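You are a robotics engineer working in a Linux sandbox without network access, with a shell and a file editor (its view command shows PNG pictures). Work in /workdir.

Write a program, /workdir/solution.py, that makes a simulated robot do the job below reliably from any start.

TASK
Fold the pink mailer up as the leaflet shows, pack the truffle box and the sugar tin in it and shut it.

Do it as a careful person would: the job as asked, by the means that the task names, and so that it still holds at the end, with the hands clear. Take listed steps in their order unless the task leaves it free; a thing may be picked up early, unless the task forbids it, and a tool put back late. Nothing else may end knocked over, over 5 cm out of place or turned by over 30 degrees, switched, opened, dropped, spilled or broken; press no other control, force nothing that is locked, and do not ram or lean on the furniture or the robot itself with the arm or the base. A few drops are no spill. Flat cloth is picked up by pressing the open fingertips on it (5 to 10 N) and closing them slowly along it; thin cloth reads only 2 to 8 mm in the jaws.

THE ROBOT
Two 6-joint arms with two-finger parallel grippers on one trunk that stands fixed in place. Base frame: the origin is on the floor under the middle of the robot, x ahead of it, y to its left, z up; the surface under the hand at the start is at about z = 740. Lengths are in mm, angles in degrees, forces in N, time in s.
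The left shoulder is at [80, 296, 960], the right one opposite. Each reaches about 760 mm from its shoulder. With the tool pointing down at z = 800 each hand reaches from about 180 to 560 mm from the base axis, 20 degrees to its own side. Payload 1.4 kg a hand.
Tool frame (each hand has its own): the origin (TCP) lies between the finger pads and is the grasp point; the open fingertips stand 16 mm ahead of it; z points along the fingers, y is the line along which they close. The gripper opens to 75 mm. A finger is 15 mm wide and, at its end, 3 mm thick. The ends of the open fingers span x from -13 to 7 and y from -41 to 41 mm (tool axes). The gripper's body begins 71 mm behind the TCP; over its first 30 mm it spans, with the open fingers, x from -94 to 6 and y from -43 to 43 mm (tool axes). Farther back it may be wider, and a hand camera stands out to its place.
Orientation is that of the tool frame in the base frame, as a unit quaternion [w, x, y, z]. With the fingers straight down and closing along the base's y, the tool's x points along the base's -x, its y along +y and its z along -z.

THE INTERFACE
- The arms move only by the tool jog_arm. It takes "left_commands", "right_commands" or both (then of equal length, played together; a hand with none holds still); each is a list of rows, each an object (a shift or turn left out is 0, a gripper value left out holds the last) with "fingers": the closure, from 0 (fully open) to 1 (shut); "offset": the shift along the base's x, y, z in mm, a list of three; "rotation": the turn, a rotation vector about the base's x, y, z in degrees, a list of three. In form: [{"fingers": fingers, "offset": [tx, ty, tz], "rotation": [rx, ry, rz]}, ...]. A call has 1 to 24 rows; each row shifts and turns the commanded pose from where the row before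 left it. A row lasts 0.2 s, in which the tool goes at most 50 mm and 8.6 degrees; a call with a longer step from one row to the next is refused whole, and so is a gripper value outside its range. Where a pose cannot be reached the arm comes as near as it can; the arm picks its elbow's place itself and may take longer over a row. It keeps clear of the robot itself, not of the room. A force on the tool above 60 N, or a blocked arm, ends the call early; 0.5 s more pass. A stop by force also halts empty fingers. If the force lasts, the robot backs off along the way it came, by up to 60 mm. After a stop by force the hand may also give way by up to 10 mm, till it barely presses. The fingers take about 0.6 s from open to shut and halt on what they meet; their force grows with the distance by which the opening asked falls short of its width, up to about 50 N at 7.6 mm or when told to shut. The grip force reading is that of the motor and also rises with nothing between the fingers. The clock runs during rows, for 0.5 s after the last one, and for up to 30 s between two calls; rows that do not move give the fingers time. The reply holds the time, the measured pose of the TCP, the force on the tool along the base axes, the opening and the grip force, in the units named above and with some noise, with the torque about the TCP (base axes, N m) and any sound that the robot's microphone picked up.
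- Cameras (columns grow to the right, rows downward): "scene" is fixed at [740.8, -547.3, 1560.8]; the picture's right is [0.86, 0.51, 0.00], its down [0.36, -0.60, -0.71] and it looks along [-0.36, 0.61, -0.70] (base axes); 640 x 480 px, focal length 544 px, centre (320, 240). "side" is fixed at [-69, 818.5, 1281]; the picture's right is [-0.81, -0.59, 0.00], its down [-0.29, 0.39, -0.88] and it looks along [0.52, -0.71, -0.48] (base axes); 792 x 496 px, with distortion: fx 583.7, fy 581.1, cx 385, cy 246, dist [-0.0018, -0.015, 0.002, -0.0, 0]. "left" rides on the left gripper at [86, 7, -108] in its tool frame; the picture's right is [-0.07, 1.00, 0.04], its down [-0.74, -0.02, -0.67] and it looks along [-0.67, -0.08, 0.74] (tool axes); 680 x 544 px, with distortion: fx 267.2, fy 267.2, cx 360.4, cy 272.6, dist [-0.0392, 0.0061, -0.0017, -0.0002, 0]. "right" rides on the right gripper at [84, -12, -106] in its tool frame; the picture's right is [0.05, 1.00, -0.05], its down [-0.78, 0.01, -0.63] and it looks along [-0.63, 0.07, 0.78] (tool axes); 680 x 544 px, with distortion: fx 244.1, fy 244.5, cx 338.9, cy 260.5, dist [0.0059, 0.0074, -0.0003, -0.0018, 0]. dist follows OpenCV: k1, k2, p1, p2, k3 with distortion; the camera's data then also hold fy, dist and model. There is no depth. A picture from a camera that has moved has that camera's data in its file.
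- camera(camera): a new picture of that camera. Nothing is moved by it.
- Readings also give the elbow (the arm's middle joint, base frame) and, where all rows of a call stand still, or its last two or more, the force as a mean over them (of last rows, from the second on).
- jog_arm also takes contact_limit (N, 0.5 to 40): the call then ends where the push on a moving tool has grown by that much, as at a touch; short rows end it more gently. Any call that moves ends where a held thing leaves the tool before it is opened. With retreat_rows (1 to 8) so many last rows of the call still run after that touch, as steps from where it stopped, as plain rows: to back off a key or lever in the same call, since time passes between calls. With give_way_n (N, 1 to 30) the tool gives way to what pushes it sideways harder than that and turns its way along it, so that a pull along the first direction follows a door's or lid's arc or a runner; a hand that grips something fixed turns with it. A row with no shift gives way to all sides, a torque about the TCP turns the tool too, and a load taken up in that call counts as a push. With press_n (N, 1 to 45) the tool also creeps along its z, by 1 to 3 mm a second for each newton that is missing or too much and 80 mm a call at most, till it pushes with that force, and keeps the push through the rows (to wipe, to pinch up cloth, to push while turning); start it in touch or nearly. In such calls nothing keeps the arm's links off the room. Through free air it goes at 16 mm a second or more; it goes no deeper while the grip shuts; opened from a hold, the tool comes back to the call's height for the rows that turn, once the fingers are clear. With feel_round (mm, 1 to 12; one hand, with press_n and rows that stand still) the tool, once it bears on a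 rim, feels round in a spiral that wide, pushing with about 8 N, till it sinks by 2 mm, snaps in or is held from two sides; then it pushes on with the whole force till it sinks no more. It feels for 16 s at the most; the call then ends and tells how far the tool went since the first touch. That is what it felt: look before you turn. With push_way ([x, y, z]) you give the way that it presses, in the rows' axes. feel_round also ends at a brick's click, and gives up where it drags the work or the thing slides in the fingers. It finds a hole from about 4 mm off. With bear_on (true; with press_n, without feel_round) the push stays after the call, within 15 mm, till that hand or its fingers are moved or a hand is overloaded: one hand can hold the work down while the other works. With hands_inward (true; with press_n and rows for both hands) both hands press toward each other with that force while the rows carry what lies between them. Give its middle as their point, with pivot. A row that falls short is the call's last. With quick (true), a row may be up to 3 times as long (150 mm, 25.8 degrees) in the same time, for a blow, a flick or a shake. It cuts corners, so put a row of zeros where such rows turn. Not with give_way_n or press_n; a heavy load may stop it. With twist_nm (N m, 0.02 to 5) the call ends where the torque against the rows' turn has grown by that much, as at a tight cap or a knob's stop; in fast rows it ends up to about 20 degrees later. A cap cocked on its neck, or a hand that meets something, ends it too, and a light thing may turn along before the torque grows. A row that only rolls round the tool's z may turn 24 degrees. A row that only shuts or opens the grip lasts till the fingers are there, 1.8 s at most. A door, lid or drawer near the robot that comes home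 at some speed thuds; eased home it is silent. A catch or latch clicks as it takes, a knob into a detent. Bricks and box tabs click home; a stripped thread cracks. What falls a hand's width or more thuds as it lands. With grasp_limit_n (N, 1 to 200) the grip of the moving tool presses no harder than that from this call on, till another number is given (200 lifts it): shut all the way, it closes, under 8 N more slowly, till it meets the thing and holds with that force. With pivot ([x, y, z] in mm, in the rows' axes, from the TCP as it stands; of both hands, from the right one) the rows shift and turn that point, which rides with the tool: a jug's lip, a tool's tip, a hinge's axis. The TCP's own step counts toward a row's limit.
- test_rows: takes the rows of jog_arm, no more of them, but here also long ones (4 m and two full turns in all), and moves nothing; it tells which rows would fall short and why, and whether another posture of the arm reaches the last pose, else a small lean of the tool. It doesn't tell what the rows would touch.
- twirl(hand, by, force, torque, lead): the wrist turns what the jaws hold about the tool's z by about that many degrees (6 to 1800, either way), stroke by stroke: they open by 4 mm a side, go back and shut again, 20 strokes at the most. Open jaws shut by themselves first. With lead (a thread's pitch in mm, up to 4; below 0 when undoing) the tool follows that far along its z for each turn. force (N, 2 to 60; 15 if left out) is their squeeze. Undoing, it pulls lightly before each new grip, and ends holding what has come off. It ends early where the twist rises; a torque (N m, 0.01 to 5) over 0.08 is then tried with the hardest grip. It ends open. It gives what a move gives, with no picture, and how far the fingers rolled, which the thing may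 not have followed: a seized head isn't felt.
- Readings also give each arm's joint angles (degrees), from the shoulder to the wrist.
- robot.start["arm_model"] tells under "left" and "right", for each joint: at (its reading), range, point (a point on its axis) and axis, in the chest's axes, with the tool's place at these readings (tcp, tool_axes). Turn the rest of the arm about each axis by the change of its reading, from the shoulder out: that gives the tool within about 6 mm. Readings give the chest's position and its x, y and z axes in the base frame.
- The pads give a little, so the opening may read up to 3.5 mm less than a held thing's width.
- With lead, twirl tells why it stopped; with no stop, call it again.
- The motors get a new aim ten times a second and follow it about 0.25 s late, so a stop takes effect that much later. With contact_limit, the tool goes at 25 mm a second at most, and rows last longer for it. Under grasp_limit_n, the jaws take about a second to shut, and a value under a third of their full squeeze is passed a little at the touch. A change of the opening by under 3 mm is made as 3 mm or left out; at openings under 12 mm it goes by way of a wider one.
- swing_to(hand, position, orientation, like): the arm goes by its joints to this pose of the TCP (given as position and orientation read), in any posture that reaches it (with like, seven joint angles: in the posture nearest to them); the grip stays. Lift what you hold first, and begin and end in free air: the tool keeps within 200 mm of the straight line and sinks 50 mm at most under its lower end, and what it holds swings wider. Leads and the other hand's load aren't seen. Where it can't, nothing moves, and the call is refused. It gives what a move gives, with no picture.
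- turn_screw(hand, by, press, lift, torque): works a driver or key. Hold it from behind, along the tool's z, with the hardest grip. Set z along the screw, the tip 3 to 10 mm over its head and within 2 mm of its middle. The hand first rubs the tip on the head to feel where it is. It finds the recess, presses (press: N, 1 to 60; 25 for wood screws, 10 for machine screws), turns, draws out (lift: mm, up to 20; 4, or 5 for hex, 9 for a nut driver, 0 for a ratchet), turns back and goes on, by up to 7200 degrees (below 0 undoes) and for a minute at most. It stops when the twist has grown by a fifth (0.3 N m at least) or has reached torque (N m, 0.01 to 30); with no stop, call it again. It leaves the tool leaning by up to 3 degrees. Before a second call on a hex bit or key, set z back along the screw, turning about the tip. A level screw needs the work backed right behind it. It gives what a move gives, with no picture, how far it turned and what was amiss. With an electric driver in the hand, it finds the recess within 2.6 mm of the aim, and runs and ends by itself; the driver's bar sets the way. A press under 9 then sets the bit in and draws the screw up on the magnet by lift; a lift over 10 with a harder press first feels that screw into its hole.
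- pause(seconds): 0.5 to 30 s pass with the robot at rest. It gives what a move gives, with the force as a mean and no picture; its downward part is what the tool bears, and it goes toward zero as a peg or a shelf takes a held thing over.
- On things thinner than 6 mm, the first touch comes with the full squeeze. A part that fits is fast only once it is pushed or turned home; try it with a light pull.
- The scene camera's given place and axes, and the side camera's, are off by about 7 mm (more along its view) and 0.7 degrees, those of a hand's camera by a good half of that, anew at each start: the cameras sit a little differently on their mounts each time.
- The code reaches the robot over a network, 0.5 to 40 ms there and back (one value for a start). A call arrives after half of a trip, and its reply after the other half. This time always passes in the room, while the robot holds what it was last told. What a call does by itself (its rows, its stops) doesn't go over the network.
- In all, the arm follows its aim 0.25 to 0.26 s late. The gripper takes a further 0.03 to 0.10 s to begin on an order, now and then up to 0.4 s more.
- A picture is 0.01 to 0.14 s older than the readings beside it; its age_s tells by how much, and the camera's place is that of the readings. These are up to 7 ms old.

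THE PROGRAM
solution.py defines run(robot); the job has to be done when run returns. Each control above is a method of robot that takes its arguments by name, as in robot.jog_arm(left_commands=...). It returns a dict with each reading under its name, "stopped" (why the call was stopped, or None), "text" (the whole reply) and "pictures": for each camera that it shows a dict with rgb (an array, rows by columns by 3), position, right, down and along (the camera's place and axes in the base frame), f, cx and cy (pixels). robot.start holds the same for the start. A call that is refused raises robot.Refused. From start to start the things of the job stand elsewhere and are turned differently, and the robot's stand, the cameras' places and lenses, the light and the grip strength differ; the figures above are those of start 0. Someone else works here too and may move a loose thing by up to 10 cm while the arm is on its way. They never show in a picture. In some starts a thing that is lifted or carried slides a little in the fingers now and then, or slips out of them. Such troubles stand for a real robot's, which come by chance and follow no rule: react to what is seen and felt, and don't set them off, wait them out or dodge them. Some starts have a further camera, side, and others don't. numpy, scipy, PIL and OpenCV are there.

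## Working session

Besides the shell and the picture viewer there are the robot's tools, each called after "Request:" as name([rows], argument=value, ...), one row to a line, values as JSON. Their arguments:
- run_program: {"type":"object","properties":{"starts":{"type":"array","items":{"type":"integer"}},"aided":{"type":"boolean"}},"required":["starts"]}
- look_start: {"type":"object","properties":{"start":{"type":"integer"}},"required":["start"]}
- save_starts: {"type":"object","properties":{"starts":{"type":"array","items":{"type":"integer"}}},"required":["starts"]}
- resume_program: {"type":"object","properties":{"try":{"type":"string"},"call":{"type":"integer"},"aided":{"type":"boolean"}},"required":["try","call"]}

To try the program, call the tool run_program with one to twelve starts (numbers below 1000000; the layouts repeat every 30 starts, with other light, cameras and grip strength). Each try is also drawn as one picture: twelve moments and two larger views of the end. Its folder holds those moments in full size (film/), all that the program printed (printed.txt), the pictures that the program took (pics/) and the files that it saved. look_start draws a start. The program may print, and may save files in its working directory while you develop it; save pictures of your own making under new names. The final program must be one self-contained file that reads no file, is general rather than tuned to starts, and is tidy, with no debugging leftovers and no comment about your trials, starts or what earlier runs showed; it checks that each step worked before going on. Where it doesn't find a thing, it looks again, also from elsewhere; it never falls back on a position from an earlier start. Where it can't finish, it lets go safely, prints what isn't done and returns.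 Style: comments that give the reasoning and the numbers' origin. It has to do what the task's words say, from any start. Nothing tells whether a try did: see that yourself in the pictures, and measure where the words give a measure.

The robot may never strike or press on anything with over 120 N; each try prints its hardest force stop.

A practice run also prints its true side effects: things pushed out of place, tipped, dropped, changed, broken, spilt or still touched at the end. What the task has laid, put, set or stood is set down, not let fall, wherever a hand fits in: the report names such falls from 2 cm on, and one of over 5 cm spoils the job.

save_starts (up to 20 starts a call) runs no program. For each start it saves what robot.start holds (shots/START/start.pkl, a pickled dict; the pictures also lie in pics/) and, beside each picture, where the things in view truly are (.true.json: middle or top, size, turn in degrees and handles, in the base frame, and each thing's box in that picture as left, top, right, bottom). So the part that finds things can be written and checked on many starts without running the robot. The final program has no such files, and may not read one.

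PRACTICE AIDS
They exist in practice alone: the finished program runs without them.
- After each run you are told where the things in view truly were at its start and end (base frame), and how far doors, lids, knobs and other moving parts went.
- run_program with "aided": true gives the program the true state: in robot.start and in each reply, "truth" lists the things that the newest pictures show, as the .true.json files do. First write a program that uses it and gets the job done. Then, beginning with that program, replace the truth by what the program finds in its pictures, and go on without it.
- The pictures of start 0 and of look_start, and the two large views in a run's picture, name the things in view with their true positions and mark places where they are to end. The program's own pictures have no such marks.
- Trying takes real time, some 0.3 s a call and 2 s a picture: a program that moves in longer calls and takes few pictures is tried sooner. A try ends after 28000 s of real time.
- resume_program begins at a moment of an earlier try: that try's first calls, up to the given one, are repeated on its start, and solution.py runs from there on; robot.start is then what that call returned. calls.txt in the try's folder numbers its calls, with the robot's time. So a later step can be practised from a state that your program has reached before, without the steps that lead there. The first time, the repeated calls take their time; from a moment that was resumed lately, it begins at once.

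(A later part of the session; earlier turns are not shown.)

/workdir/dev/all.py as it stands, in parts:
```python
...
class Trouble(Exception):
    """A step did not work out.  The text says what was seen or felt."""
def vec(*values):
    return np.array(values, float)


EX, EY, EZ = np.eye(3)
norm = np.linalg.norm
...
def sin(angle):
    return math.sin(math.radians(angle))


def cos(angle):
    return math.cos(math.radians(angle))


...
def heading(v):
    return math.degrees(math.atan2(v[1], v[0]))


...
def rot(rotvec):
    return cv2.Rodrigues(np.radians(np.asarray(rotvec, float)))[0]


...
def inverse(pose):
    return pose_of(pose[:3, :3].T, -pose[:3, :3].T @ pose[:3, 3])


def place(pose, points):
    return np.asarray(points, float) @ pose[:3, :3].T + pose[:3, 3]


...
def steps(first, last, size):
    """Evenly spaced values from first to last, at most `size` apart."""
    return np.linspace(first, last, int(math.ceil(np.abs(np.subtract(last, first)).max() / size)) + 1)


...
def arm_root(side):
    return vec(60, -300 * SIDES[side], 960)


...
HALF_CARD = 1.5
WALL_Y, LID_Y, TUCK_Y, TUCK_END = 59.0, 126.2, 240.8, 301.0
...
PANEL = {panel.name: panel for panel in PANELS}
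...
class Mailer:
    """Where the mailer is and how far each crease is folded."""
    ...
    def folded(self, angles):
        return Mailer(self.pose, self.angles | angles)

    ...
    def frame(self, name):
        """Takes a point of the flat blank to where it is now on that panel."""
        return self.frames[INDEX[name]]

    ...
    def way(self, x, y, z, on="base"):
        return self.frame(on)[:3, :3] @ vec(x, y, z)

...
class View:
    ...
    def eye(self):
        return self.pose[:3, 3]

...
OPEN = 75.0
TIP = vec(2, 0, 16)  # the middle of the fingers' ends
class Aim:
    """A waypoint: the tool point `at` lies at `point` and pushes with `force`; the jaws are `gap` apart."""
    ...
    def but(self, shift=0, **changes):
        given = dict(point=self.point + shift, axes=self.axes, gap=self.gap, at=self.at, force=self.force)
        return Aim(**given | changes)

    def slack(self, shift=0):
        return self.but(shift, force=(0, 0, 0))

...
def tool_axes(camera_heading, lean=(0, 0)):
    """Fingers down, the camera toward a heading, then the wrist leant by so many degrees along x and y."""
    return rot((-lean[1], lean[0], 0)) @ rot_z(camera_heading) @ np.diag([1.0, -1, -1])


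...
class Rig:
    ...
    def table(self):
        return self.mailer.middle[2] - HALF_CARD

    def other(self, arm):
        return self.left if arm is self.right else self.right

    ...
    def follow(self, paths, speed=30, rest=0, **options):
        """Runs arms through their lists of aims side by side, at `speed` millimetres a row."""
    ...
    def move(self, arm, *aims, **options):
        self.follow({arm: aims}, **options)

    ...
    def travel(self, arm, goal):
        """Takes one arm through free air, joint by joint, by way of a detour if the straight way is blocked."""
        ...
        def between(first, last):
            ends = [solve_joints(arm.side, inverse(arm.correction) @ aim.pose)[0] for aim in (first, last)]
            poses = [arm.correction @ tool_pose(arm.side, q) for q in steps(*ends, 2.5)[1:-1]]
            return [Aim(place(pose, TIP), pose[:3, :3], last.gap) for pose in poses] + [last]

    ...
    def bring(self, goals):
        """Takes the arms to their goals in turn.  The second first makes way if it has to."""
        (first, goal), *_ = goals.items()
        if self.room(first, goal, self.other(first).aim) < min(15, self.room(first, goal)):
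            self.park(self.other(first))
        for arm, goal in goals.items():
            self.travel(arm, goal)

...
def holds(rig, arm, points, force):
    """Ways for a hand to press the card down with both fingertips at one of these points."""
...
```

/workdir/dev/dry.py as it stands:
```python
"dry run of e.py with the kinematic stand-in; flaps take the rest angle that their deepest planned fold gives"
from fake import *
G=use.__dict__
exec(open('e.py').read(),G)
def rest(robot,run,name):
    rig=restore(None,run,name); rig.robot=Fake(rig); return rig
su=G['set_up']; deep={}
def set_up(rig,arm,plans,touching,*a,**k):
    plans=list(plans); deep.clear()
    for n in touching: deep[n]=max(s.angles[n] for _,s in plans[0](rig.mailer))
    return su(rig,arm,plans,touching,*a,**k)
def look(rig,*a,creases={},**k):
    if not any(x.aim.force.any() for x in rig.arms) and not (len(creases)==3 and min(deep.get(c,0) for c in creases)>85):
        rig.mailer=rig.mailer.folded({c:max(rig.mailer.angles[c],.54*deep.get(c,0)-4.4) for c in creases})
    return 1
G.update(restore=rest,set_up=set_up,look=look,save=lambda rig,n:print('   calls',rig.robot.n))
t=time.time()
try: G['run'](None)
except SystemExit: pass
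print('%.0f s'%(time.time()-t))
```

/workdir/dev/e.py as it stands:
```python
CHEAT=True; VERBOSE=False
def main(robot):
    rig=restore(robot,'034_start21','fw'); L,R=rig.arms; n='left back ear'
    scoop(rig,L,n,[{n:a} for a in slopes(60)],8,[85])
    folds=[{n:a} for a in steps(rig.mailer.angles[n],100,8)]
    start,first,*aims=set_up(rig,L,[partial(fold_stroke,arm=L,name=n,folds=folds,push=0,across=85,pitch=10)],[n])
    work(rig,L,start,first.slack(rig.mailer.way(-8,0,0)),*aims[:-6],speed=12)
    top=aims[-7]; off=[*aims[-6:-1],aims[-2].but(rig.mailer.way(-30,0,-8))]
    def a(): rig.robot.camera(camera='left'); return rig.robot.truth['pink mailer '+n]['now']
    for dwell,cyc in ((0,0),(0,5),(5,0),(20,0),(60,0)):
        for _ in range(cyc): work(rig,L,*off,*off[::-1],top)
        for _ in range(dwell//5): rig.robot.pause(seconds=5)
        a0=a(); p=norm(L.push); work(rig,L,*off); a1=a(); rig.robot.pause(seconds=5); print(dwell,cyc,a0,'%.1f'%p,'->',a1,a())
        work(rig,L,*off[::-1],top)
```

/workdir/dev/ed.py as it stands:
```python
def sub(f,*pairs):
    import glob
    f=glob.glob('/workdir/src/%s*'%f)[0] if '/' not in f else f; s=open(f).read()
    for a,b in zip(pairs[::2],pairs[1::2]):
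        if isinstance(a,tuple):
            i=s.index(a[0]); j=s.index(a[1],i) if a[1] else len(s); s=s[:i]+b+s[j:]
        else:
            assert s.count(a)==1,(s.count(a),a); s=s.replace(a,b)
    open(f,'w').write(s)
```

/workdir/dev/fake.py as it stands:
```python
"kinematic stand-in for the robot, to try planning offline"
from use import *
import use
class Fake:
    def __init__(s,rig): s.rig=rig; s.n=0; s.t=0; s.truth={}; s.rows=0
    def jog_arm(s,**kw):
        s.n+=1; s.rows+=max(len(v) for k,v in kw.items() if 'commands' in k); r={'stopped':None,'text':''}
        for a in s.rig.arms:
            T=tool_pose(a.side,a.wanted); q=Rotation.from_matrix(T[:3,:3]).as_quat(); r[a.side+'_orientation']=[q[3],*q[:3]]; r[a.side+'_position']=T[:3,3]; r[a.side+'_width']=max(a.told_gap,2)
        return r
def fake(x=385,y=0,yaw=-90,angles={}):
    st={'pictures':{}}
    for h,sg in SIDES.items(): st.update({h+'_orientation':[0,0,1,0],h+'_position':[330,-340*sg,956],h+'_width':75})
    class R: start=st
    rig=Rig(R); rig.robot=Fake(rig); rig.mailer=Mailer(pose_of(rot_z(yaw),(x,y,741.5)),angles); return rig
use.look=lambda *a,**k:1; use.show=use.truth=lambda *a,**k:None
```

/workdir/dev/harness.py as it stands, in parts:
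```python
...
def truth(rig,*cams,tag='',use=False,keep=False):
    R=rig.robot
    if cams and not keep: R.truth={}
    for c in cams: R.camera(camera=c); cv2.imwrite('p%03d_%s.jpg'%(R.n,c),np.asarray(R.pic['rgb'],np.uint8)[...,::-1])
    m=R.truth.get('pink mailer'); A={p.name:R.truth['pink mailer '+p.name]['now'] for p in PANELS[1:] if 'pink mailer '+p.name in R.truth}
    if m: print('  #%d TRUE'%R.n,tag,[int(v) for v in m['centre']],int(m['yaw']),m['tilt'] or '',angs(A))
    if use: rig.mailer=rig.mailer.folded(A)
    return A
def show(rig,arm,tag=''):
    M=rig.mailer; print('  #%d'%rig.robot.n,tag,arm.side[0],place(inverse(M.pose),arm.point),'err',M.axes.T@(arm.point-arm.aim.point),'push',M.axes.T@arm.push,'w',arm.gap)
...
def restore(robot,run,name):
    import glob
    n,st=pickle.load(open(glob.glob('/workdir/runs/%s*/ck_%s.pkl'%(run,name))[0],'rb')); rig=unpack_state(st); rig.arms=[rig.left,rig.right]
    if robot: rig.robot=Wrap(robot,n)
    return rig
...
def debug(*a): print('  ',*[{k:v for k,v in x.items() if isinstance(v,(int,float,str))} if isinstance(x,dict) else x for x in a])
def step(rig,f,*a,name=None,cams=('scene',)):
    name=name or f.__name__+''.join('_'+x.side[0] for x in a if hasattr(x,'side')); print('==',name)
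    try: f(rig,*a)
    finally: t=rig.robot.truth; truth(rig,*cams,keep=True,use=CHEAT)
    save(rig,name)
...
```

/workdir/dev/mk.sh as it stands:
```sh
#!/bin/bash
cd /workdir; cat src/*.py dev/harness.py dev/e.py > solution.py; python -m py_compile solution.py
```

Request:
resume_program(try="034_start21", call=105, aided=true)

```text
start 21: the program ran to its end; ended at 351 s after 71 calls; force stops 0; side effects: gift back is still touched; gift left back ear is still touched; picture: runs/035_start21/film.png
truly, at the start (base frame, mm): pink mailer middle [382.0, 38.0, 747.0], turned -86.0 degrees; truffle box middle [544.0, 301.0, 755.0], turned 23.0 degrees; pink mailer inside top [386.0, 38.0, 748.0], turned -86.0 degrees; sugar tin middle [346.0, -356.0, 754.0], turned 160.0 degrees; pink mailer right front ear middle [300.0, -85.0, 747.0], turned to -0.0 degrees (shut 90.0, open 0.0); pink mailer right wall top middle [394.0, -126.0, 746.0], turned to 0.0 degrees (shut 90.0, open 0.0); pink mailer right outer wall middle [392.0, -89.0, 747.0], turned to -0.0 degrees (shut 90.0, open 0.0); pink mailer right inner wall middle [397.0, -162.0, 746.0], turned to 0.0 degrees (shut 90.0, open 0.0); copper post middle [259.0, 445.0, 776.0], turned 49.0 degrees; copper post middle [250.0, 502.0, 776.0], turned -23.0 degrees; copper post middle [292.0, 380.0, 776.0], turned -50.0 degrees; pink mailer front wall middle [290.0, 30.0, 747.0], turned to 0.0 degrees (shut 90.0, open 0.0); copper post middle [254.0, 605.0, 776.0], turned -49.0 degrees; pink mailer right back ear middle [482.0, -71.0, 747.0], turned to -0.0 degrees (shut 90.0, open 0.0); pink mailer back wall middle [474.0, 45.0, 747.0], turned to 0.0 degrees (shut 90.0, open 0.0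); napkin holder middle [477.0, 493.0, 760.0], turned -79.0 degrees
truly, at the end (base frame, mm): pink mailer middle [384.0, 37.0, 747.0], turned -85.0 degrees; truffle box middle [544.0, 301.0, 755.0], turned 23.0 degrees; pink mailer inside top [387.0, 37.0, 748.0], turned -85.0 degrees; sugar tin middle [346.0, -356.0, 754.0], turned 160.0 degrees; pink mailer left back ear middle [466.0, 130.0, 772.0], turned to 101.7 degrees (shut 90.0, open 0.0); pink mailer right back ear middle [485.0, -70.0, 747.0], turned to 0.0 degrees (shut 90.0, open 0.0); pink mailer back wall middle [476.0, 46.0, 746.0], turned to -0.0 degrees (shut 90.0, open 0.0); pink mailer right outer wall middle [396.0, -90.0, 747.0], turned to 0.0 degrees (shut 90.0, open 0.0); pink mailer right lid wing middle [577.0, -52.0, 747.0], turned to 0.0 degrees (shut 90.0, open 0.0); pink mailer left lid wing middle [556.0, 161.0, 747.0], turned to 0.0 degrees (shut 90.0, open 0.0); pink mailer lid middle [566.0, 54.0, 746.0], turned to 0.0 degrees (shut 90.0, open 0.0); pink mailer left outer wall middle [371.0, 163.0, 747.0], turned to -0.0 degrees (shut 90.0, open 0.0); pink mailer right wall top middle [399.0, -126.0, 747.0], turned to -0.0 degrees (shut 90.0, open 0.0); pink mailer left wall top middle [368.0, 200.0, 747.0], turned to -0.0 degrees (shut 90.0, open 0.0); pink mailer right inner wall middle [402.0, -162.0, 747.0], turned to -0.0 degrees (shut 90.0, open 0.0); pink mailer right front ear middle [325.0, -85.0, 777.0], turned to -11.1 degrees (shut 90.0, open 0.0)
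truly, parts that move: pink mailer right front ear turns from 90 (shut) to 0 (open) degrees: -0 at the start, -25.1 to -0 on the way, -11.1 at the end; pink mailer right wall top turns from 90 (shut) to 0 (open) degrees: 0 at the start, 0 to 0 on the way, -0 at the end; pink mailer right outer wall turns from 90 (shut) to 0 (open) degrees: -0 at the start, -0 to -0 on the way, 0 at the end; pink mailer right inner wall turns from 90 (shut) to 0 (open) degrees: 0 at the start, 0 to 0 on the way, -0 at the end; pink mailer front wall turns from 90 (shut) to 0 (open) degrees: 0 at the start, 0 to 146.2 on the way, 79.5 at the end; pink mailer right back ear turns from 90 (shut) to 0 (open) degrees: -0 at the start, -0 to -0 on the way, 0 at the end; pink mailer back wall turns from 90 (shut) to 0 (open) degrees: 0 at the start, 0 to 0 on the way, -0 at the end; pink mailer left inner wall turns from 90 (shut) to 0 (open) degrees: -0 at the start, -0 to -0 on the way, 0 at the end
   room 10
   {'name': 'left back ear', 'push': 8, 'across': 85, 'pitch': 0} [-0.  85.   1.5] [-4.6  0.9 -8.8]
  #113  l [-146.7   83.1   -1.8] err [-0.7 -1.9  1.7] push [ 7.8  0.2 -3.3] w 36.7
   room 34
   {'name': 'left back ear', 'push': 0, 'across': 85, 'pitch': 10} [70.  85.   1.5] [-1.2  2.3 -9.7]
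0 0 104.4 1.3 -> 27.6 27.5
0 5 103.7 1.3 -> 27.9 27.9
5 0 102.5 1.4 -> 29.2 29.3
20 0 101.8 2.1 -> 28.5 28.5
60 0 101.2 1.4 -> 27.5 29.1
```

```bash
cd /workdir/dev; python - <<'E'
from ed import sub
sub('./e.py','off=[*aims[-6:-1],aims[-2].but(rig.mailer.way(-30,0,-8))]','off=aims[-6:-1]','(60,0)','(40,0)')
E
./mk.sh
```

```text
(no output)
```

Request:
resume_program(try="034_start21", call=105, aided=true)

```text
start 21: the program ran to its end; ended at 321 s after 67 calls; force stops 0; side effects: gift back is still touched; gift left back ear is still touched; picture: runs/036_start21/film.png
truly, at the start (base frame, mm): pink mailer middle [382.0, 38.0, 747.0], turned -86.0 degrees; truffle box middle [544.0, 301.0, 755.0], turned 23.0 degrees; pink mailer inside top [386.0, 38.0, 748.0], turned -86.0 degrees; sugar tin middle [346.0, -356.0, 754.0], turned 160.0 degrees; pink mailer right front ear middle [300.0, -85.0, 747.0], turned to -0.0 degrees (shut 90.0, open 0.0); pink mailer right wall top middle [394.0, -126.0, 746.0], turned to 0.0 degrees (shut 90.0, open 0.0); pink mailer right outer wall middle [392.0, -89.0, 747.0], turned to -0.0 degrees (shut 90.0, open 0.0); pink mailer right inner wall middle [397.0, -162.0, 746.0], turned to 0.0 degrees (shut 90.0, open 0.0); copper post middle [259.0, 445.0, 776.0], turned 49.0 degrees; copper post middle [250.0, 502.0, 776.0], turned -23.0 degrees; copper post middle [292.0, 380.0, 776.0], turned -50.0 degrees; pink mailer front wall middle [290.0, 30.0, 747.0], turned to 0.0 degrees (shut 90.0, open 0.0); copper post middle [254.0, 605.0, 776.0], turned -49.0 degrees; pink mailer right back ear middle [482.0, -71.0, 747.0], turned to -0.0 degrees (shut 90.0, open 0.0); pink mailer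 back wall middle [474.0, 45.0, 747.0], turned to 0.0 degrees (shut 90.0, open 0.0); napkin holder middle [477.0, 493.0, 760.0], turned -79.0 degrees
truly, at the end (base frame, mm): pink mailer middle [383.0, 37.0, 747.0], turned -85.0 degrees; truffle box middle [544.0, 301.0, 755.0], turned 23.0 degrees; pink mailer inside top [387.0, 37.0, 748.0], turned -85.0 degrees; sugar tin middle [346.0, -356.0, 754.0], turned 160.0 degrees; pink mailer left back ear middle [466.0, 129.0, 772.0], turned to 103.6 degrees (shut 90.0, open 0.0); pink mailer right back ear middle [485.0, -70.0, 747.0], turned to 0.0 degrees (shut 90.0, open 0.0); pink mailer back wall middle [476.0, 46.0, 746.0], turned to -0.0 degrees (shut 90.0, open 0.0); pink mailer right outer wall middle [396.0, -90.0, 747.0], turned to 0.0 degrees (shut 90.0, open 0.0); pink mailer right lid wing middle [577.0, -52.0, 747.0], turned to 0.0 degrees (shut 90.0, open 0.0); pink mailer lid middle [566.0, 54.0, 746.0], turned to 0.0 degrees (shut 90.0, open 0.0); pink mailer left lid wing middle [556.0, 161.0, 747.0], turned to 0.0 degrees (shut 90.0, open 0.0); pink mailer left outer wall middle [371.0, 163.0, 747.0], turned to -0.0 degrees (shut 90.0, open 0.0); pink mailer right wall top middle [399.0, -126.0, 747.0], turned to -0.0 degrees (shut 90.0, open 0.0); pink mailer left wall top middle [368.0, 200.0, 747.0], turned to -0.0 degrees (shut 90.0, open 0.0); pink mailer right inner wall middle [402.0, -162.0, 747.0], turned to -0.0 degrees (shut 90.0, open 0.0); pink mailer right front ear middle [325.0, -85.0, 777.0], turned to -11.1 degrees (shut 90.0, open 0.0)
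truly, parts that move: pink mailer right front ear turns from 90 (shut) to 0 (open) degrees: -0 at the start, -11.1 to -0 on the way, -11.1 at the end; pink mailer right wall top turns from 90 (shut) to 0 (open) degrees: 0 at the start, 0 to 0 on the way, -0 at the end; pink mailer right outer wall turns from 90 (shut) to 0 (open) degrees: -0 at the start, -0 to -0 on the way, 0 at the end; pink mailer right inner wall turns from 90 (shut) to 0 (open) degrees: 0 at the start, 0 to 0 on the way, -0 at the end; pink mailer front wall turns from 90 (shut) to 0 (open) degrees: 0 at the start, 0 to 79.5 on the way, 79.5 at the end; pink mailer right back ear turns from 90 (shut) to 0 (open) degrees: -0 at the start, -0 to -0 on the way, 0 at the end; pink mailer back wall turns from 90 (shut) to 0 (open) degrees: 0 at the start, 0 to 0 on the way, -0 at the end; pink mailer left outer wall turns from 90 (shut) to 0 (open) degrees: 0 at the start, 0 to 0 on the way, -0 at the end
   room 10
   {'name': 'left back ear', 'push': 8, 'across': 85, 'pitch': 0} [-0.  85.   1.5] [-4.6  0.9 -8.8]
  #113  l [-146.9   83.1   -1.2] err [-0.9 -1.9  1.8] push [ 8.   0.2 -3.4] w 36.7
   room 34
   {'name': 'left back ear', 'push': 0, 'across': 85, 'pitch': 10} [70.  85.   1.5] [-1.2  2.3 -9.7]
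0 0 102.4 1.2 -> 50.4 50.4
0 5 104.4 1.3 -> 58.1 58.1
5 0 104.7 1.1 -> 60.9 60.9
20 0 103.8 1.2 -> 60.9 60.9
40 0 103.8 1.4 -> 60.9 60.9
```

```bash
cd /workdir/dev
cat > ../src/h_strokes.py <<'E'
# ------------------------------------------------------------------------------------------------
# Working with one hand while the other holds.  A stroke is a list of stages: an aim for the working
# hand, and the mailer as it is then.  A plan makes a stroke for a mailer.
# ------------------------------------------------------------------------------------------------


def choose(options, room_of, enough=6):
    """The first of the options that leaves enough room, or else the one that leaves most."""
    best = (-np.inf, None)
    for option in options:
        least = np.inf
        for room in room_of(option):
            least = min(least, room)
            if least <= best[0]:
                break
        best = max(best, (least, option), key=lambda entry: entry[0])
        if best[0] >= enough:
            break
    debug("room %.0f" % best[0]) if best[0] < enough else 0
    if best[0] < -4:
        raise Trouble("the hands find no room")
    return best[1]


def presses(rig, arm, point, force, gap):
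    """Ways for a hand to press the card down with both fingertips at a point."""
    for lean, turn in itertools.product((15, 28, 40), (0, 25, -25, 45, -45, 75, -75)):
        toward = heading(arm_root(arm.side) - point) + turn
        press = Aim(point, tool_axes(toward, lean * vec(cos(toward), sin(toward))), gap, (6.5, 0, 16), -force * EZ)
        if rig.room(arm, press) > 0:
            yield press


def floor_holds(rig, arm, stages, rows=(0, 12, 24, -20, 33)):
    """Holds on the flat card, each after the aim that leads to it.  Those near the line of the stroke's push
    come first; with open jaws and 30 N a hold stands about 1 N m of twist."""
    points = [rig.mailer.point(x, y, HALF_CARD) for y in rows for x in (0, 20, -20, 45, -45, 70, -70)]
    twists = [max(abs(np.cross(aim.point - point, aim.force)[2]) for aim, _ in stages) for point in points]
    force = 12 + 1.4 * max(norm(aim.force) for aim, _ in stages)
    for twist, point in sorted(zip(twists, points), key=lambda entry: entry[0]):
        for press in presses(rig, arm, point, force, 70 if twist > 500 else 40) if twist < 1100 else ():
            yield press.slack(25 * EZ), press


def key_stages(stroke):
    """The stages at which room is checked: the ends, then some between."""
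    return [stroke[round(share * (len(stroke) - 1))] for share in (0, 1, 0.75, 0.4, 0.06, 0.2, 0.6, 0.85)]


def set_up(rig, arm, plans, touching, holds=floor_holds):
    """Picks a plan and brings the hand to its start.  The other hand takes hold of the mailer, unless it
    already holds it.  Gives the stroke's aims, for the mailer as it is seen from there."""
    holder, before = rig.other(arm), rig.mailer
    holding = holder.aim.force.any()

    def options():
        for plan in plans:
            stages = key_stages(plan(before))
            if all(rig.room(arm, aim, None, state, touching) > -4 for aim, state in stages):
                for above, hold in [(holder.aim, holder.aim)] if holding else holds(rig, holder, stages):
                    yield plan, stages, above, hold

    def room_of(option):
        _, stages, above, hold = option
        yield from (rig.room(arm, aim, braced(hold, aim), state, touching) for aim, state in stages)
        if not holding:
            yield from (rig.room(holder, above, aim, state) for aim, state in stages[:2])
            astride = hold.but(gap=above.gap)
            yield from (rig.room(holder, astride, None, state) for _, state in stages)

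    plan, stages, above, hold = choose(options(), room_of)
    debug(plan.keywords, place(inverse(before.pose), hold.point)[:2], before.axes.T @ hold.axes[:, 2] * 10)
    if holding:
        rig.travel(arm, stages[0][0])
        look(rig, arm)
    else:
        rig.bring({holder: above, arm: stages[0][0]})
        look(rig, arm, holder)
        above, hold = (aim.carried(rig.mailer.pose @ inverse(before.pose)) for aim in (above, hold))
        holder.way_out = [hold.slack(), hold.slack().but(gap=above.gap), above]
        rig.move(holder, *holder.way_out[::-1], hold, speed=15)
    return [aim for aim, _ in plan(rig.mailer)]


def braced(hold, aim):
    """The hold, pushing against the working hand: the card slides easily on the table."""
    return hold.but(force=vec(*-0.8 * aim.force[:2], hold.force[2])) if aim.force.any() or hold.force[:2].any() else hold


def work(rig, arm, *aims, **options):
    holder = rig.other(arm)
    rig.follow({arm: aims, holder: [braced(holder.aim, aim) for aim in aims]}, **options)


def let_go(rig, holder):
    rig.move(holder, *holder.way_out, speed=20)


E
cat > ../src/i_flaps.py <<'E'
# ------------------------------------------------------------------------------------------------
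# Folding the tray.  The card keeps only a good half of any bend, somewhat more if it is held for some
# seconds.  So a flap that is to stand upright by itself has to be folded nearly flat first.
# ------------------------------------------------------------------------------------------------


def crease_torque(mailer, name, angle):
    """About what it takes (N mm) to bend a crease to this angle, as felt by the arm.  A crease is springy
    up to where it was bent before, a fresh one for 8 degrees, and it softens as it is bent farther."""
    rest = max(mailer.angles[name], 0)
    strength = PANEL[name].crease_length * np.interp(angle, (45, 110), (1.7, 1.0))
    return strength * np.clip((angle - rest) / (8 + 0.85 * rest), 0, 1)


def side_angles(side, outer, fold):
    """A side wall's three creases.  The two at its top lie 7 mm apart and share their fold."""
    return {f"{side} outer wall": outer, f"{side} wall top": fold / 2, f"{side} inner wall": fold / 2}


def hook(mailer, arm, panel, tilt, pitch, gap=36):
    """Jaws that open across a crease on the table.  The aim's point is the tip of the outer finger's inner face."""
    homeward = panel.axis * np.sign(mailer.way(*panel.axis) @ (arm_root(arm.side) - mailer.middle))
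    axes = mailer.axes @ tool_axes(heading(homeward), tilt * panel.away + pitch * homeward)
    at = vec(2 + min(pitch, 4.5), math.copysign(gap / 2, axes[:, 1] @ mailer.way(*panel.away)), 16)
    return Aim(mailer.middle, axes, gap, at)


def scoop_stroke(mailer, arm, name, edge, last, across, pitch):
    """A finger pushes on the cut edge of the flat panel `edge` and lifts it by friction, which bends the
    crease `name`.  The friction is about 0.65, so the push is some three times the lift."""
    panel = PANEL[edge]
    spot, finger = panel.spot(panel.length, across), hook(mailer, arm, panel, 4, pitch)
    lever = (spot - PANEL[name].corners[0]) @ panel.away
    push = 4.5 + 1.8 * crease_torque(Mailer(mailer.pose), name, 20) / lever
    stages = []
    for angle in np.degrees(np.r_[0:12:3, 12:math.radians(last) * lever:6] / lever):
        state = mailer.folded({name: angle})
        lean = push * np.interp(angle, (20, 50), (1, 0.5))
        force = state.way(*(crease_torque(mailer, name, angle) / lever * EZ - lean * panel.away), on=edge)
        stages.append((finger.but(point=state.point(*spot, on=edge), force=force), state))
    clear = mailer.way(*panel.away) * 8 + 30 * EZ
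    return [(stages[0][0].slack(clear), mailer), *stages, (stages[-1][0].slack(clear), mailer)]


def fold_stroke(mailer, arm, name, last, across, pitch):
    """A finger gets behind the edge of a flap that stands off the table, and folds it over."""
    panel = PANEL[name]
    finger, stages = hook(mailer, arm, panel, 12, pitch), []
    for angle in steps(mailer.angles[name], last, 8):
        state = mailer.folded({name: angle})
        depth = min(15, 0.6 * panel.length * sin(min(angle, 90)))
        inward = finger.axes[:, 2] if angle < 78 else -state.way(*panel.away, on=name)
        force = state.way(0, 0, crease_torque(mailer, name, angle) / (panel.length - 8), on=name)
        stages.append((finger.but(point=state.point(*panel.spot(panel.length, across), on=name) + depth * inward,
                                  force=force), state))
    # The flap follows the finger back, instead of snapping up.
    back = [(aim.slack(), state) for aim, state in stages[::-2] if state.angles[name] > 0.6 * last]
    behind = stages[0][0].slack(mailer.way(*panel.away) * 10)
    return [(behind.but(30 * EZ), mailer), (behind, mailer), *stages, *back, (back[-1][0].but(35 * EZ), back[-1][1])]


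def plough(state, name, parent, spot, slant, camera_way, spare, turn=(0, 0, 0)):
    """The jaws straddle a crease: one fingertip bears on the flap's `spot`, the other finger stays `spare`
    behind the flap's parent.  The fingers point along the parent, slanting away from the camera's side; then
    the hand is turned by `turn`.  Directions are those of the flat blank."""
    away = PANEL[name].away
    z, x = -away * cos(slant) - camera_way * sin(slant), camera_way * cos(slant) - away * sin(slant)
    axes = rot(turn) @ np.c_[x, np.cross(z, x), z]
    point = state.point(*spot, on=name)
    gap = np.clip((place(inverse(state.frame(parent)), point)[2] + HALF_CARD + spare) / abs(axes[2, 1]), 0, OPEN)
    return Aim(point, state.frame(parent)[:3, :3] @ axes, gap, (2, math.copysign(gap / 2, axes[2, 1]), 16))


def finish_stroke(rig, arm, creases):
    let_go(rig, rig.other(arm))
    look(rig, arm, rig.other(arm), creases={crease: 5 for crease in creases})


def holds_for(name):
    return partial(floor_holds, rows=(85, 40, 20)) if PANEL[name].parent == "back wall" else floor_holds


def scoop(rig, arm, name, edge, last, acrosses):
    """Lifts a flat flap off the table."""
    plans = (partial(scoop_stroke, arm=arm, name=name, edge=edge, last=last, across=across, pitch=pitch)
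             for pitch in (0, 8, 16) for across in acrosses)
    start, at_edge, *aims = set_up(rig, arm, plans, [edge], holds_for(name))
    behind = rig.mailer.way(*PANEL[name].away)
    # The fingertip sticks to the table, so it may only just touch it on its way to the edge.
    outside = at_edge.slack(5 * behind)
    work(rig, arm, start, outside.but(6 * EZ), outside.but(-1.5 * EZ), speed=12)
    floor = np.clip((arm.point - outside.point)[2] - 1.5, -4, 0) * EZ
    work(rig, arm, at_edge.but(floor, force=at_edge.force - 2.5 * EZ), speed=4, rest=2)
    show(rig, arm)
    found = floor + behind * np.clip((arm.point - at_edge.point) @ behind, -5, 1)
    work(rig, arm, *(aim.but(found) for aim in aims), speed=12)
    finish_stroke(rig, arm, [name])


def fold_over(rig, arm, name, last, acrosses, seconds):
    """Folds a flap that stands off the table to the angle `last`, and keeps it there for a while."""
    plans = (partial(fold_stroke, arm=arm, name=name, last=last, across=across, pitch=pitch)
             for pitch in (20, 35, 5) for across in acrosses[::-1])
    aims = set_up(rig, arm, plans, [name], holds_for(name))
    deepest = max(k for k, aim in enumerate(aims) if aim.force.any())
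    work(rig, arm, *aims[:deepest + 1], speed=12)
    rig.robot.pause(seconds=seconds)
    show(rig, arm); truth(rig, arm.side)
    work(rig, arm, *aims[deepest + 1:], speed=20)
    finish_stroke(rig, arm, [name])


def crease_front_wall(rig, arm):
    acrosses = [x * arm.sign for x in (26, 50)]
    scoop(rig, arm, "front wall", "front wall", 38, acrosses)
    truth(rig)
    fold_over(rig, arm, "front wall", 142, acrosses, 10)


def crease_back_ear(rig, arm):
    name = f"{arm.side} back ear"
    scoop(rig, arm, name, name, 45, [85])
    truth(rig)
    fold_over(rig, arm, name, 160, [85], 5)


def crease_side(rig, arm):
    scoop(rig, arm, f"{arm.side} outer wall", f"{arm.side} inner wall", 50, [0])


def pinch_stroke(mailer, name, radius, across, slant, camera_way, lean):
    """Sweeps an upright flap round its crease and pinches it nearly flat on its parent."""
    def stage(angle, spare, off=0):
        state = mailer.folded({name: angle})
        share = np.interp(angle, (50, 130), (1, 0))
        spot = PANEL[name].spot(radius, across) - off * EZ
        aim = plough(state, name, PANEL[name].parent, spot, slant, camera_way, spare, share * lean * EX)
        force = state.way(0, 0, crease_torque(mailer, name, angle) / radius * (off == 0) * (spare > 5), on=name)
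        return aim.but(force=force), state

    def wide(angle):
        return 10 + radius * (1 - sin(min(angle, 90)))

    first = mailer.angles[name]
    start, end = stage(first, wide(first), 15), stage(90, wide(90), 10)
    return [(start[0].but(-35 * start[0].axes[:, 2]), mailer), start,
            *(stage(angle, wide(angle)) for angle in steps(first, 120, 10)),
            *(stage(angle, spare) for angle, spare in ((132, 8), (144, 4), (156, 0), (170, 0), (170, 0), (170, 0))),
            stage(140, 12, 1), stage(115, 12, 1), end, (end[0].but(-60 * end[0].axes[:, 2]), end[1])]


def crease_front_ear(rig, arm):
    name = f"{arm.side} front ear"
    plans = (partial(pinch_stroke, name=name, radius=46, across=-77, slant=slant, camera_way=EY, lean=20)
             for slant in (-48, -56, -40))
    aims = set_up(rig, arm, plans, (name, "front wall"))
    work(rig, arm, *aims, speed=12)
    finish_stroke(rig, arm, [name])


def ear_stroke(mailer, side, tilt):
    """Takes a back ear by its faces and pulls the back wall up by it.  The ear swivels in the grip."""
    ear = f"{side} back ear"

    def stage(angle, gap, off=0):
        state = mailer.folded({"back wall": angle, ear: np.interp(angle, (0, 60), (mailer.angles[ear], 90))})
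        axes = mailer.axes @ tool_axes(-90, (0, -np.interp(angle, (0, 80), (12, tilt))))
        point = state.point(*PANEL[ear].spot(38, 90) + HALF_CARD * EZ, on=ear)
        lever = np.cross(mailer.way(1, 0, 0), point - mailer.point(0, WALL_Y, 0))
        force = lever / (lever @ lever) * crease_torque(mailer, "back wall", angle) * (gap == 0)
        return Aim(point - off * axes[:, 2], axes, gap, (0, 0, 12), force), state

    first = max(mailer.angles["back wall"], 0)
    return [stage(first, 36, 50), stage(first, 36), *(stage(angle, 0) for angle in steps(first, 90, 6))]


def raise_back_wall(rig, arm):
    """Leaves the hand holding the back wall upright and the tray down, both by the ear."""
    ear = f"{arm.side} back ear"
    start, astride, *aims = set_up(rig, arm, (partial(ear_stroke, side=arm.side, tilt=t) for t in (46, 42, 50)), [ear])
    rig.move(arm, start, astride, speed=15)
    rig.move(arm, astride.but(gap=0), rest=5, grasp_limit_n=20)
    show(rig, arm)
    work(rig, arm, *aims)
    show(rig, arm)
    rig.move(arm, aims[-1].but(force=-18 * EZ), grasp_limit_n=200)
    show(rig, arm)
    rig.mailer = rig.mailer.folded({"back wall": 90, ear: 90})
    let_go(rig, rig.other(arm))
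    look(rig, rig.other(arm), creases={"back wall": 5})


def roll_stroke(mailer, side, across, slant):
    """One finger raises a side till it leans on the front and back walls, and tips the inner wall over the
    ears.  With the other finger behind the outer wall it then rolls the inner wall down and pinches it home."""
    name, parent = f"{side} inner wall", f"{side} outer wall"

    def stage(outer, fold, off=(0, 0)):
        state = mailer.folded(side_angles(side, outer, fold))
        radius = np.interp(fold, (40, 120), (50, 42))
        lean = np.interp(outer + fold, (20, 90, 200, 270), (50, 20, 12, 0))
        spare = np.interp(fold, (0, 70, 105, 174, 180), (55, 10, 0, 0, -4))
        aim = plough(state, name, parent, PANEL[name].spot(radius + off[0], across) - off[1] * EZ, slant, -EY,
                     spare * min(1, outer / 90), (90 - outer - lean) * PANEL[name].axis)
        push = crease_torque(mailer, name, fold / 2) / radius if fold else crease_torque(mailer, parent, outer) / 130
        force = state.way(*(EZ - 0.4 * PANEL[name].away), on=name) * push * np.interp(fold, (80, 130), (1, 0))
        return aim.but(force=force), state

    first, home = mailer.angles[parent], stage(90, 180)
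    opened = home[0].but(point=place(home[0].pose, TIP), at=TIP, gap=34)
    return [stage(first, 0, (50, 0)), stage(first, 0, (25, 16)), stage(first, 0, (5, 14)),
            *(stage(outer, 0) for outer in steps(first + 5, 90, 7)),
            *(stage(90, fold) for fold in steps(8, 174, 8)), *[home] * 4,
            (opened, home[1]), (opened, home[1]), (opened.but(-75 * opened.axes[:, 2]), home[1])]


def roll_side(rig, arm):
    walls = list(side_angles(arm.side, 90, 180))
    plans = (partial(roll_stroke, side=arm.side, across=across, slant=slant) for across in (0, -10) for slant in (32, 40))
    aims = set_up(rig, arm, plans, [*walls, f"{arm.side} front ear", f"{arm.side} back ear"])
    work(rig, arm, *aims, speed=16)
    rig.mailer = rig.mailer.folded(side_angles(arm.side, 90, 180))
    look(rig, arm, creases={wall: 5 for wall in walls})


E
python - <<'E'
from ed import sub
sub('e_','    def toward(','''    def carried(self, change):
        return self.but(point=place(change, self.point), axes=change[:3, :3] @ self.axes)

    def toward(''','        self.correction = np.eye(4)\n','        self.correction = np.eye(4)\n        self.way_out = []\n')
sub('g_','choose(holds(rig, arm, points, 3), lambda aim: [rig.room(arm, aim.slack())]).but(gap=0)','choose((aim for point in points for aim in presses(rig, arm, point, 3, 0)), lambda aim: [rig.room(arm, aim)])')
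E
cat >> harness.py <<'E'
CHUNK=0
_work=work
def work(rig,arm,*aims,**o):
    if len(aims)<10 or not CHUNK: return _work(rig,arm,*aims,**o)
    for i in range(0,len(aims),CHUNK):
        _work(rig,arm,*aims[i:i+CHUNK],**o); show(rig,arm); truth(rig,arm.side,*CAMS)
CAMS=()
E
cat > e.py <<'E'
CHEAT=True; VERBOSE=False
def main(robot):
    global CHUNK
    rig=restore(robot,'024_start21','cal'); L,R=rig.arms
    step(rig,crease_front_wall,R); assert rig.mailer.angles['front wall']>65
    step(rig,crease_back_ear,L); step(rig,crease_back_ear,R); CHUNK=5; step(rig,crease_front_ear,R); CHUNK=0; step(rig,crease_side,R)
    step(rig,raise_back_wall,L); CHUNK=5; step(rig,roll_side,R)
E
python dry.py; ./mk.sh
```

```text
== crease_front_wall_r
   {'name': 'front wall', 'edge': 'front wall', 'last': 38, 'across': 26, 'pitch': 8} [-45.  12.] [ 6.4  0.7 -7.7]
   {'name': 'front wall', 'last': 142, 'across': 50, 'pitch': 20} [-45.  33.] [ 6.  -2.4 -7.7]
FAIL AttributeError("'Fake' object has no attribute 'pause'") [('step', 68), ('crease_front_wall', 1142), ('fold_over', 1132)]
2 s
```

```bash
cd /workdir; wc src/*.py dev/*.py
```

```text
   155    650   5190 src/a_geometry.py
   122    753   6267 src/b_mailer.py
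   187   1307  10395 src/c_vision.py
    84    539   4568 src/d_calibration.py
   286   1733  14849 src/e_motion.py
    93    514   4418 src/g_survey.py
    98    590   4609 src/h_strokes.py
   225   1565  12093 src/i_flaps.py
  1250   7651  62389 dev/all.py
    13     44    645 dev/cal1.py
     8     23    433 dev/cam.py
    31    136   2071 dev/cfit.py
    20     84    951 dev/dry.py
     7     21    392 dev/e.py
    26     79   1784 dev/e_cal.py
    28     62   1618 dev/e_scoop.py
     9     31    382 dev/ed.py
    16     68    916 dev/fake.py
    13     52    767 dev/g.py
    14     60    818 dev/geo.py
    13     36    855 dev/gv.py
   106    456   6036 dev/harness.py
    19     55   1332 dev/hr.py
    13     37    589 dev/k0.py
   107    396   5856 dev/lib0.py
    52    235   3534 dev/lib1.py
     4     13    257 dev/lk.py
    13     37    589 dev/mont.py
    13     30    644 dev/rect.py
    10     55    685 dev/t.py
    15     62    716 dev/tab.py
    20     79   1307 dev/top.py
    17     61   1039 dev/use.py
    37    114   2668 dev/vis0.py
  3124  17628 161662 total
```

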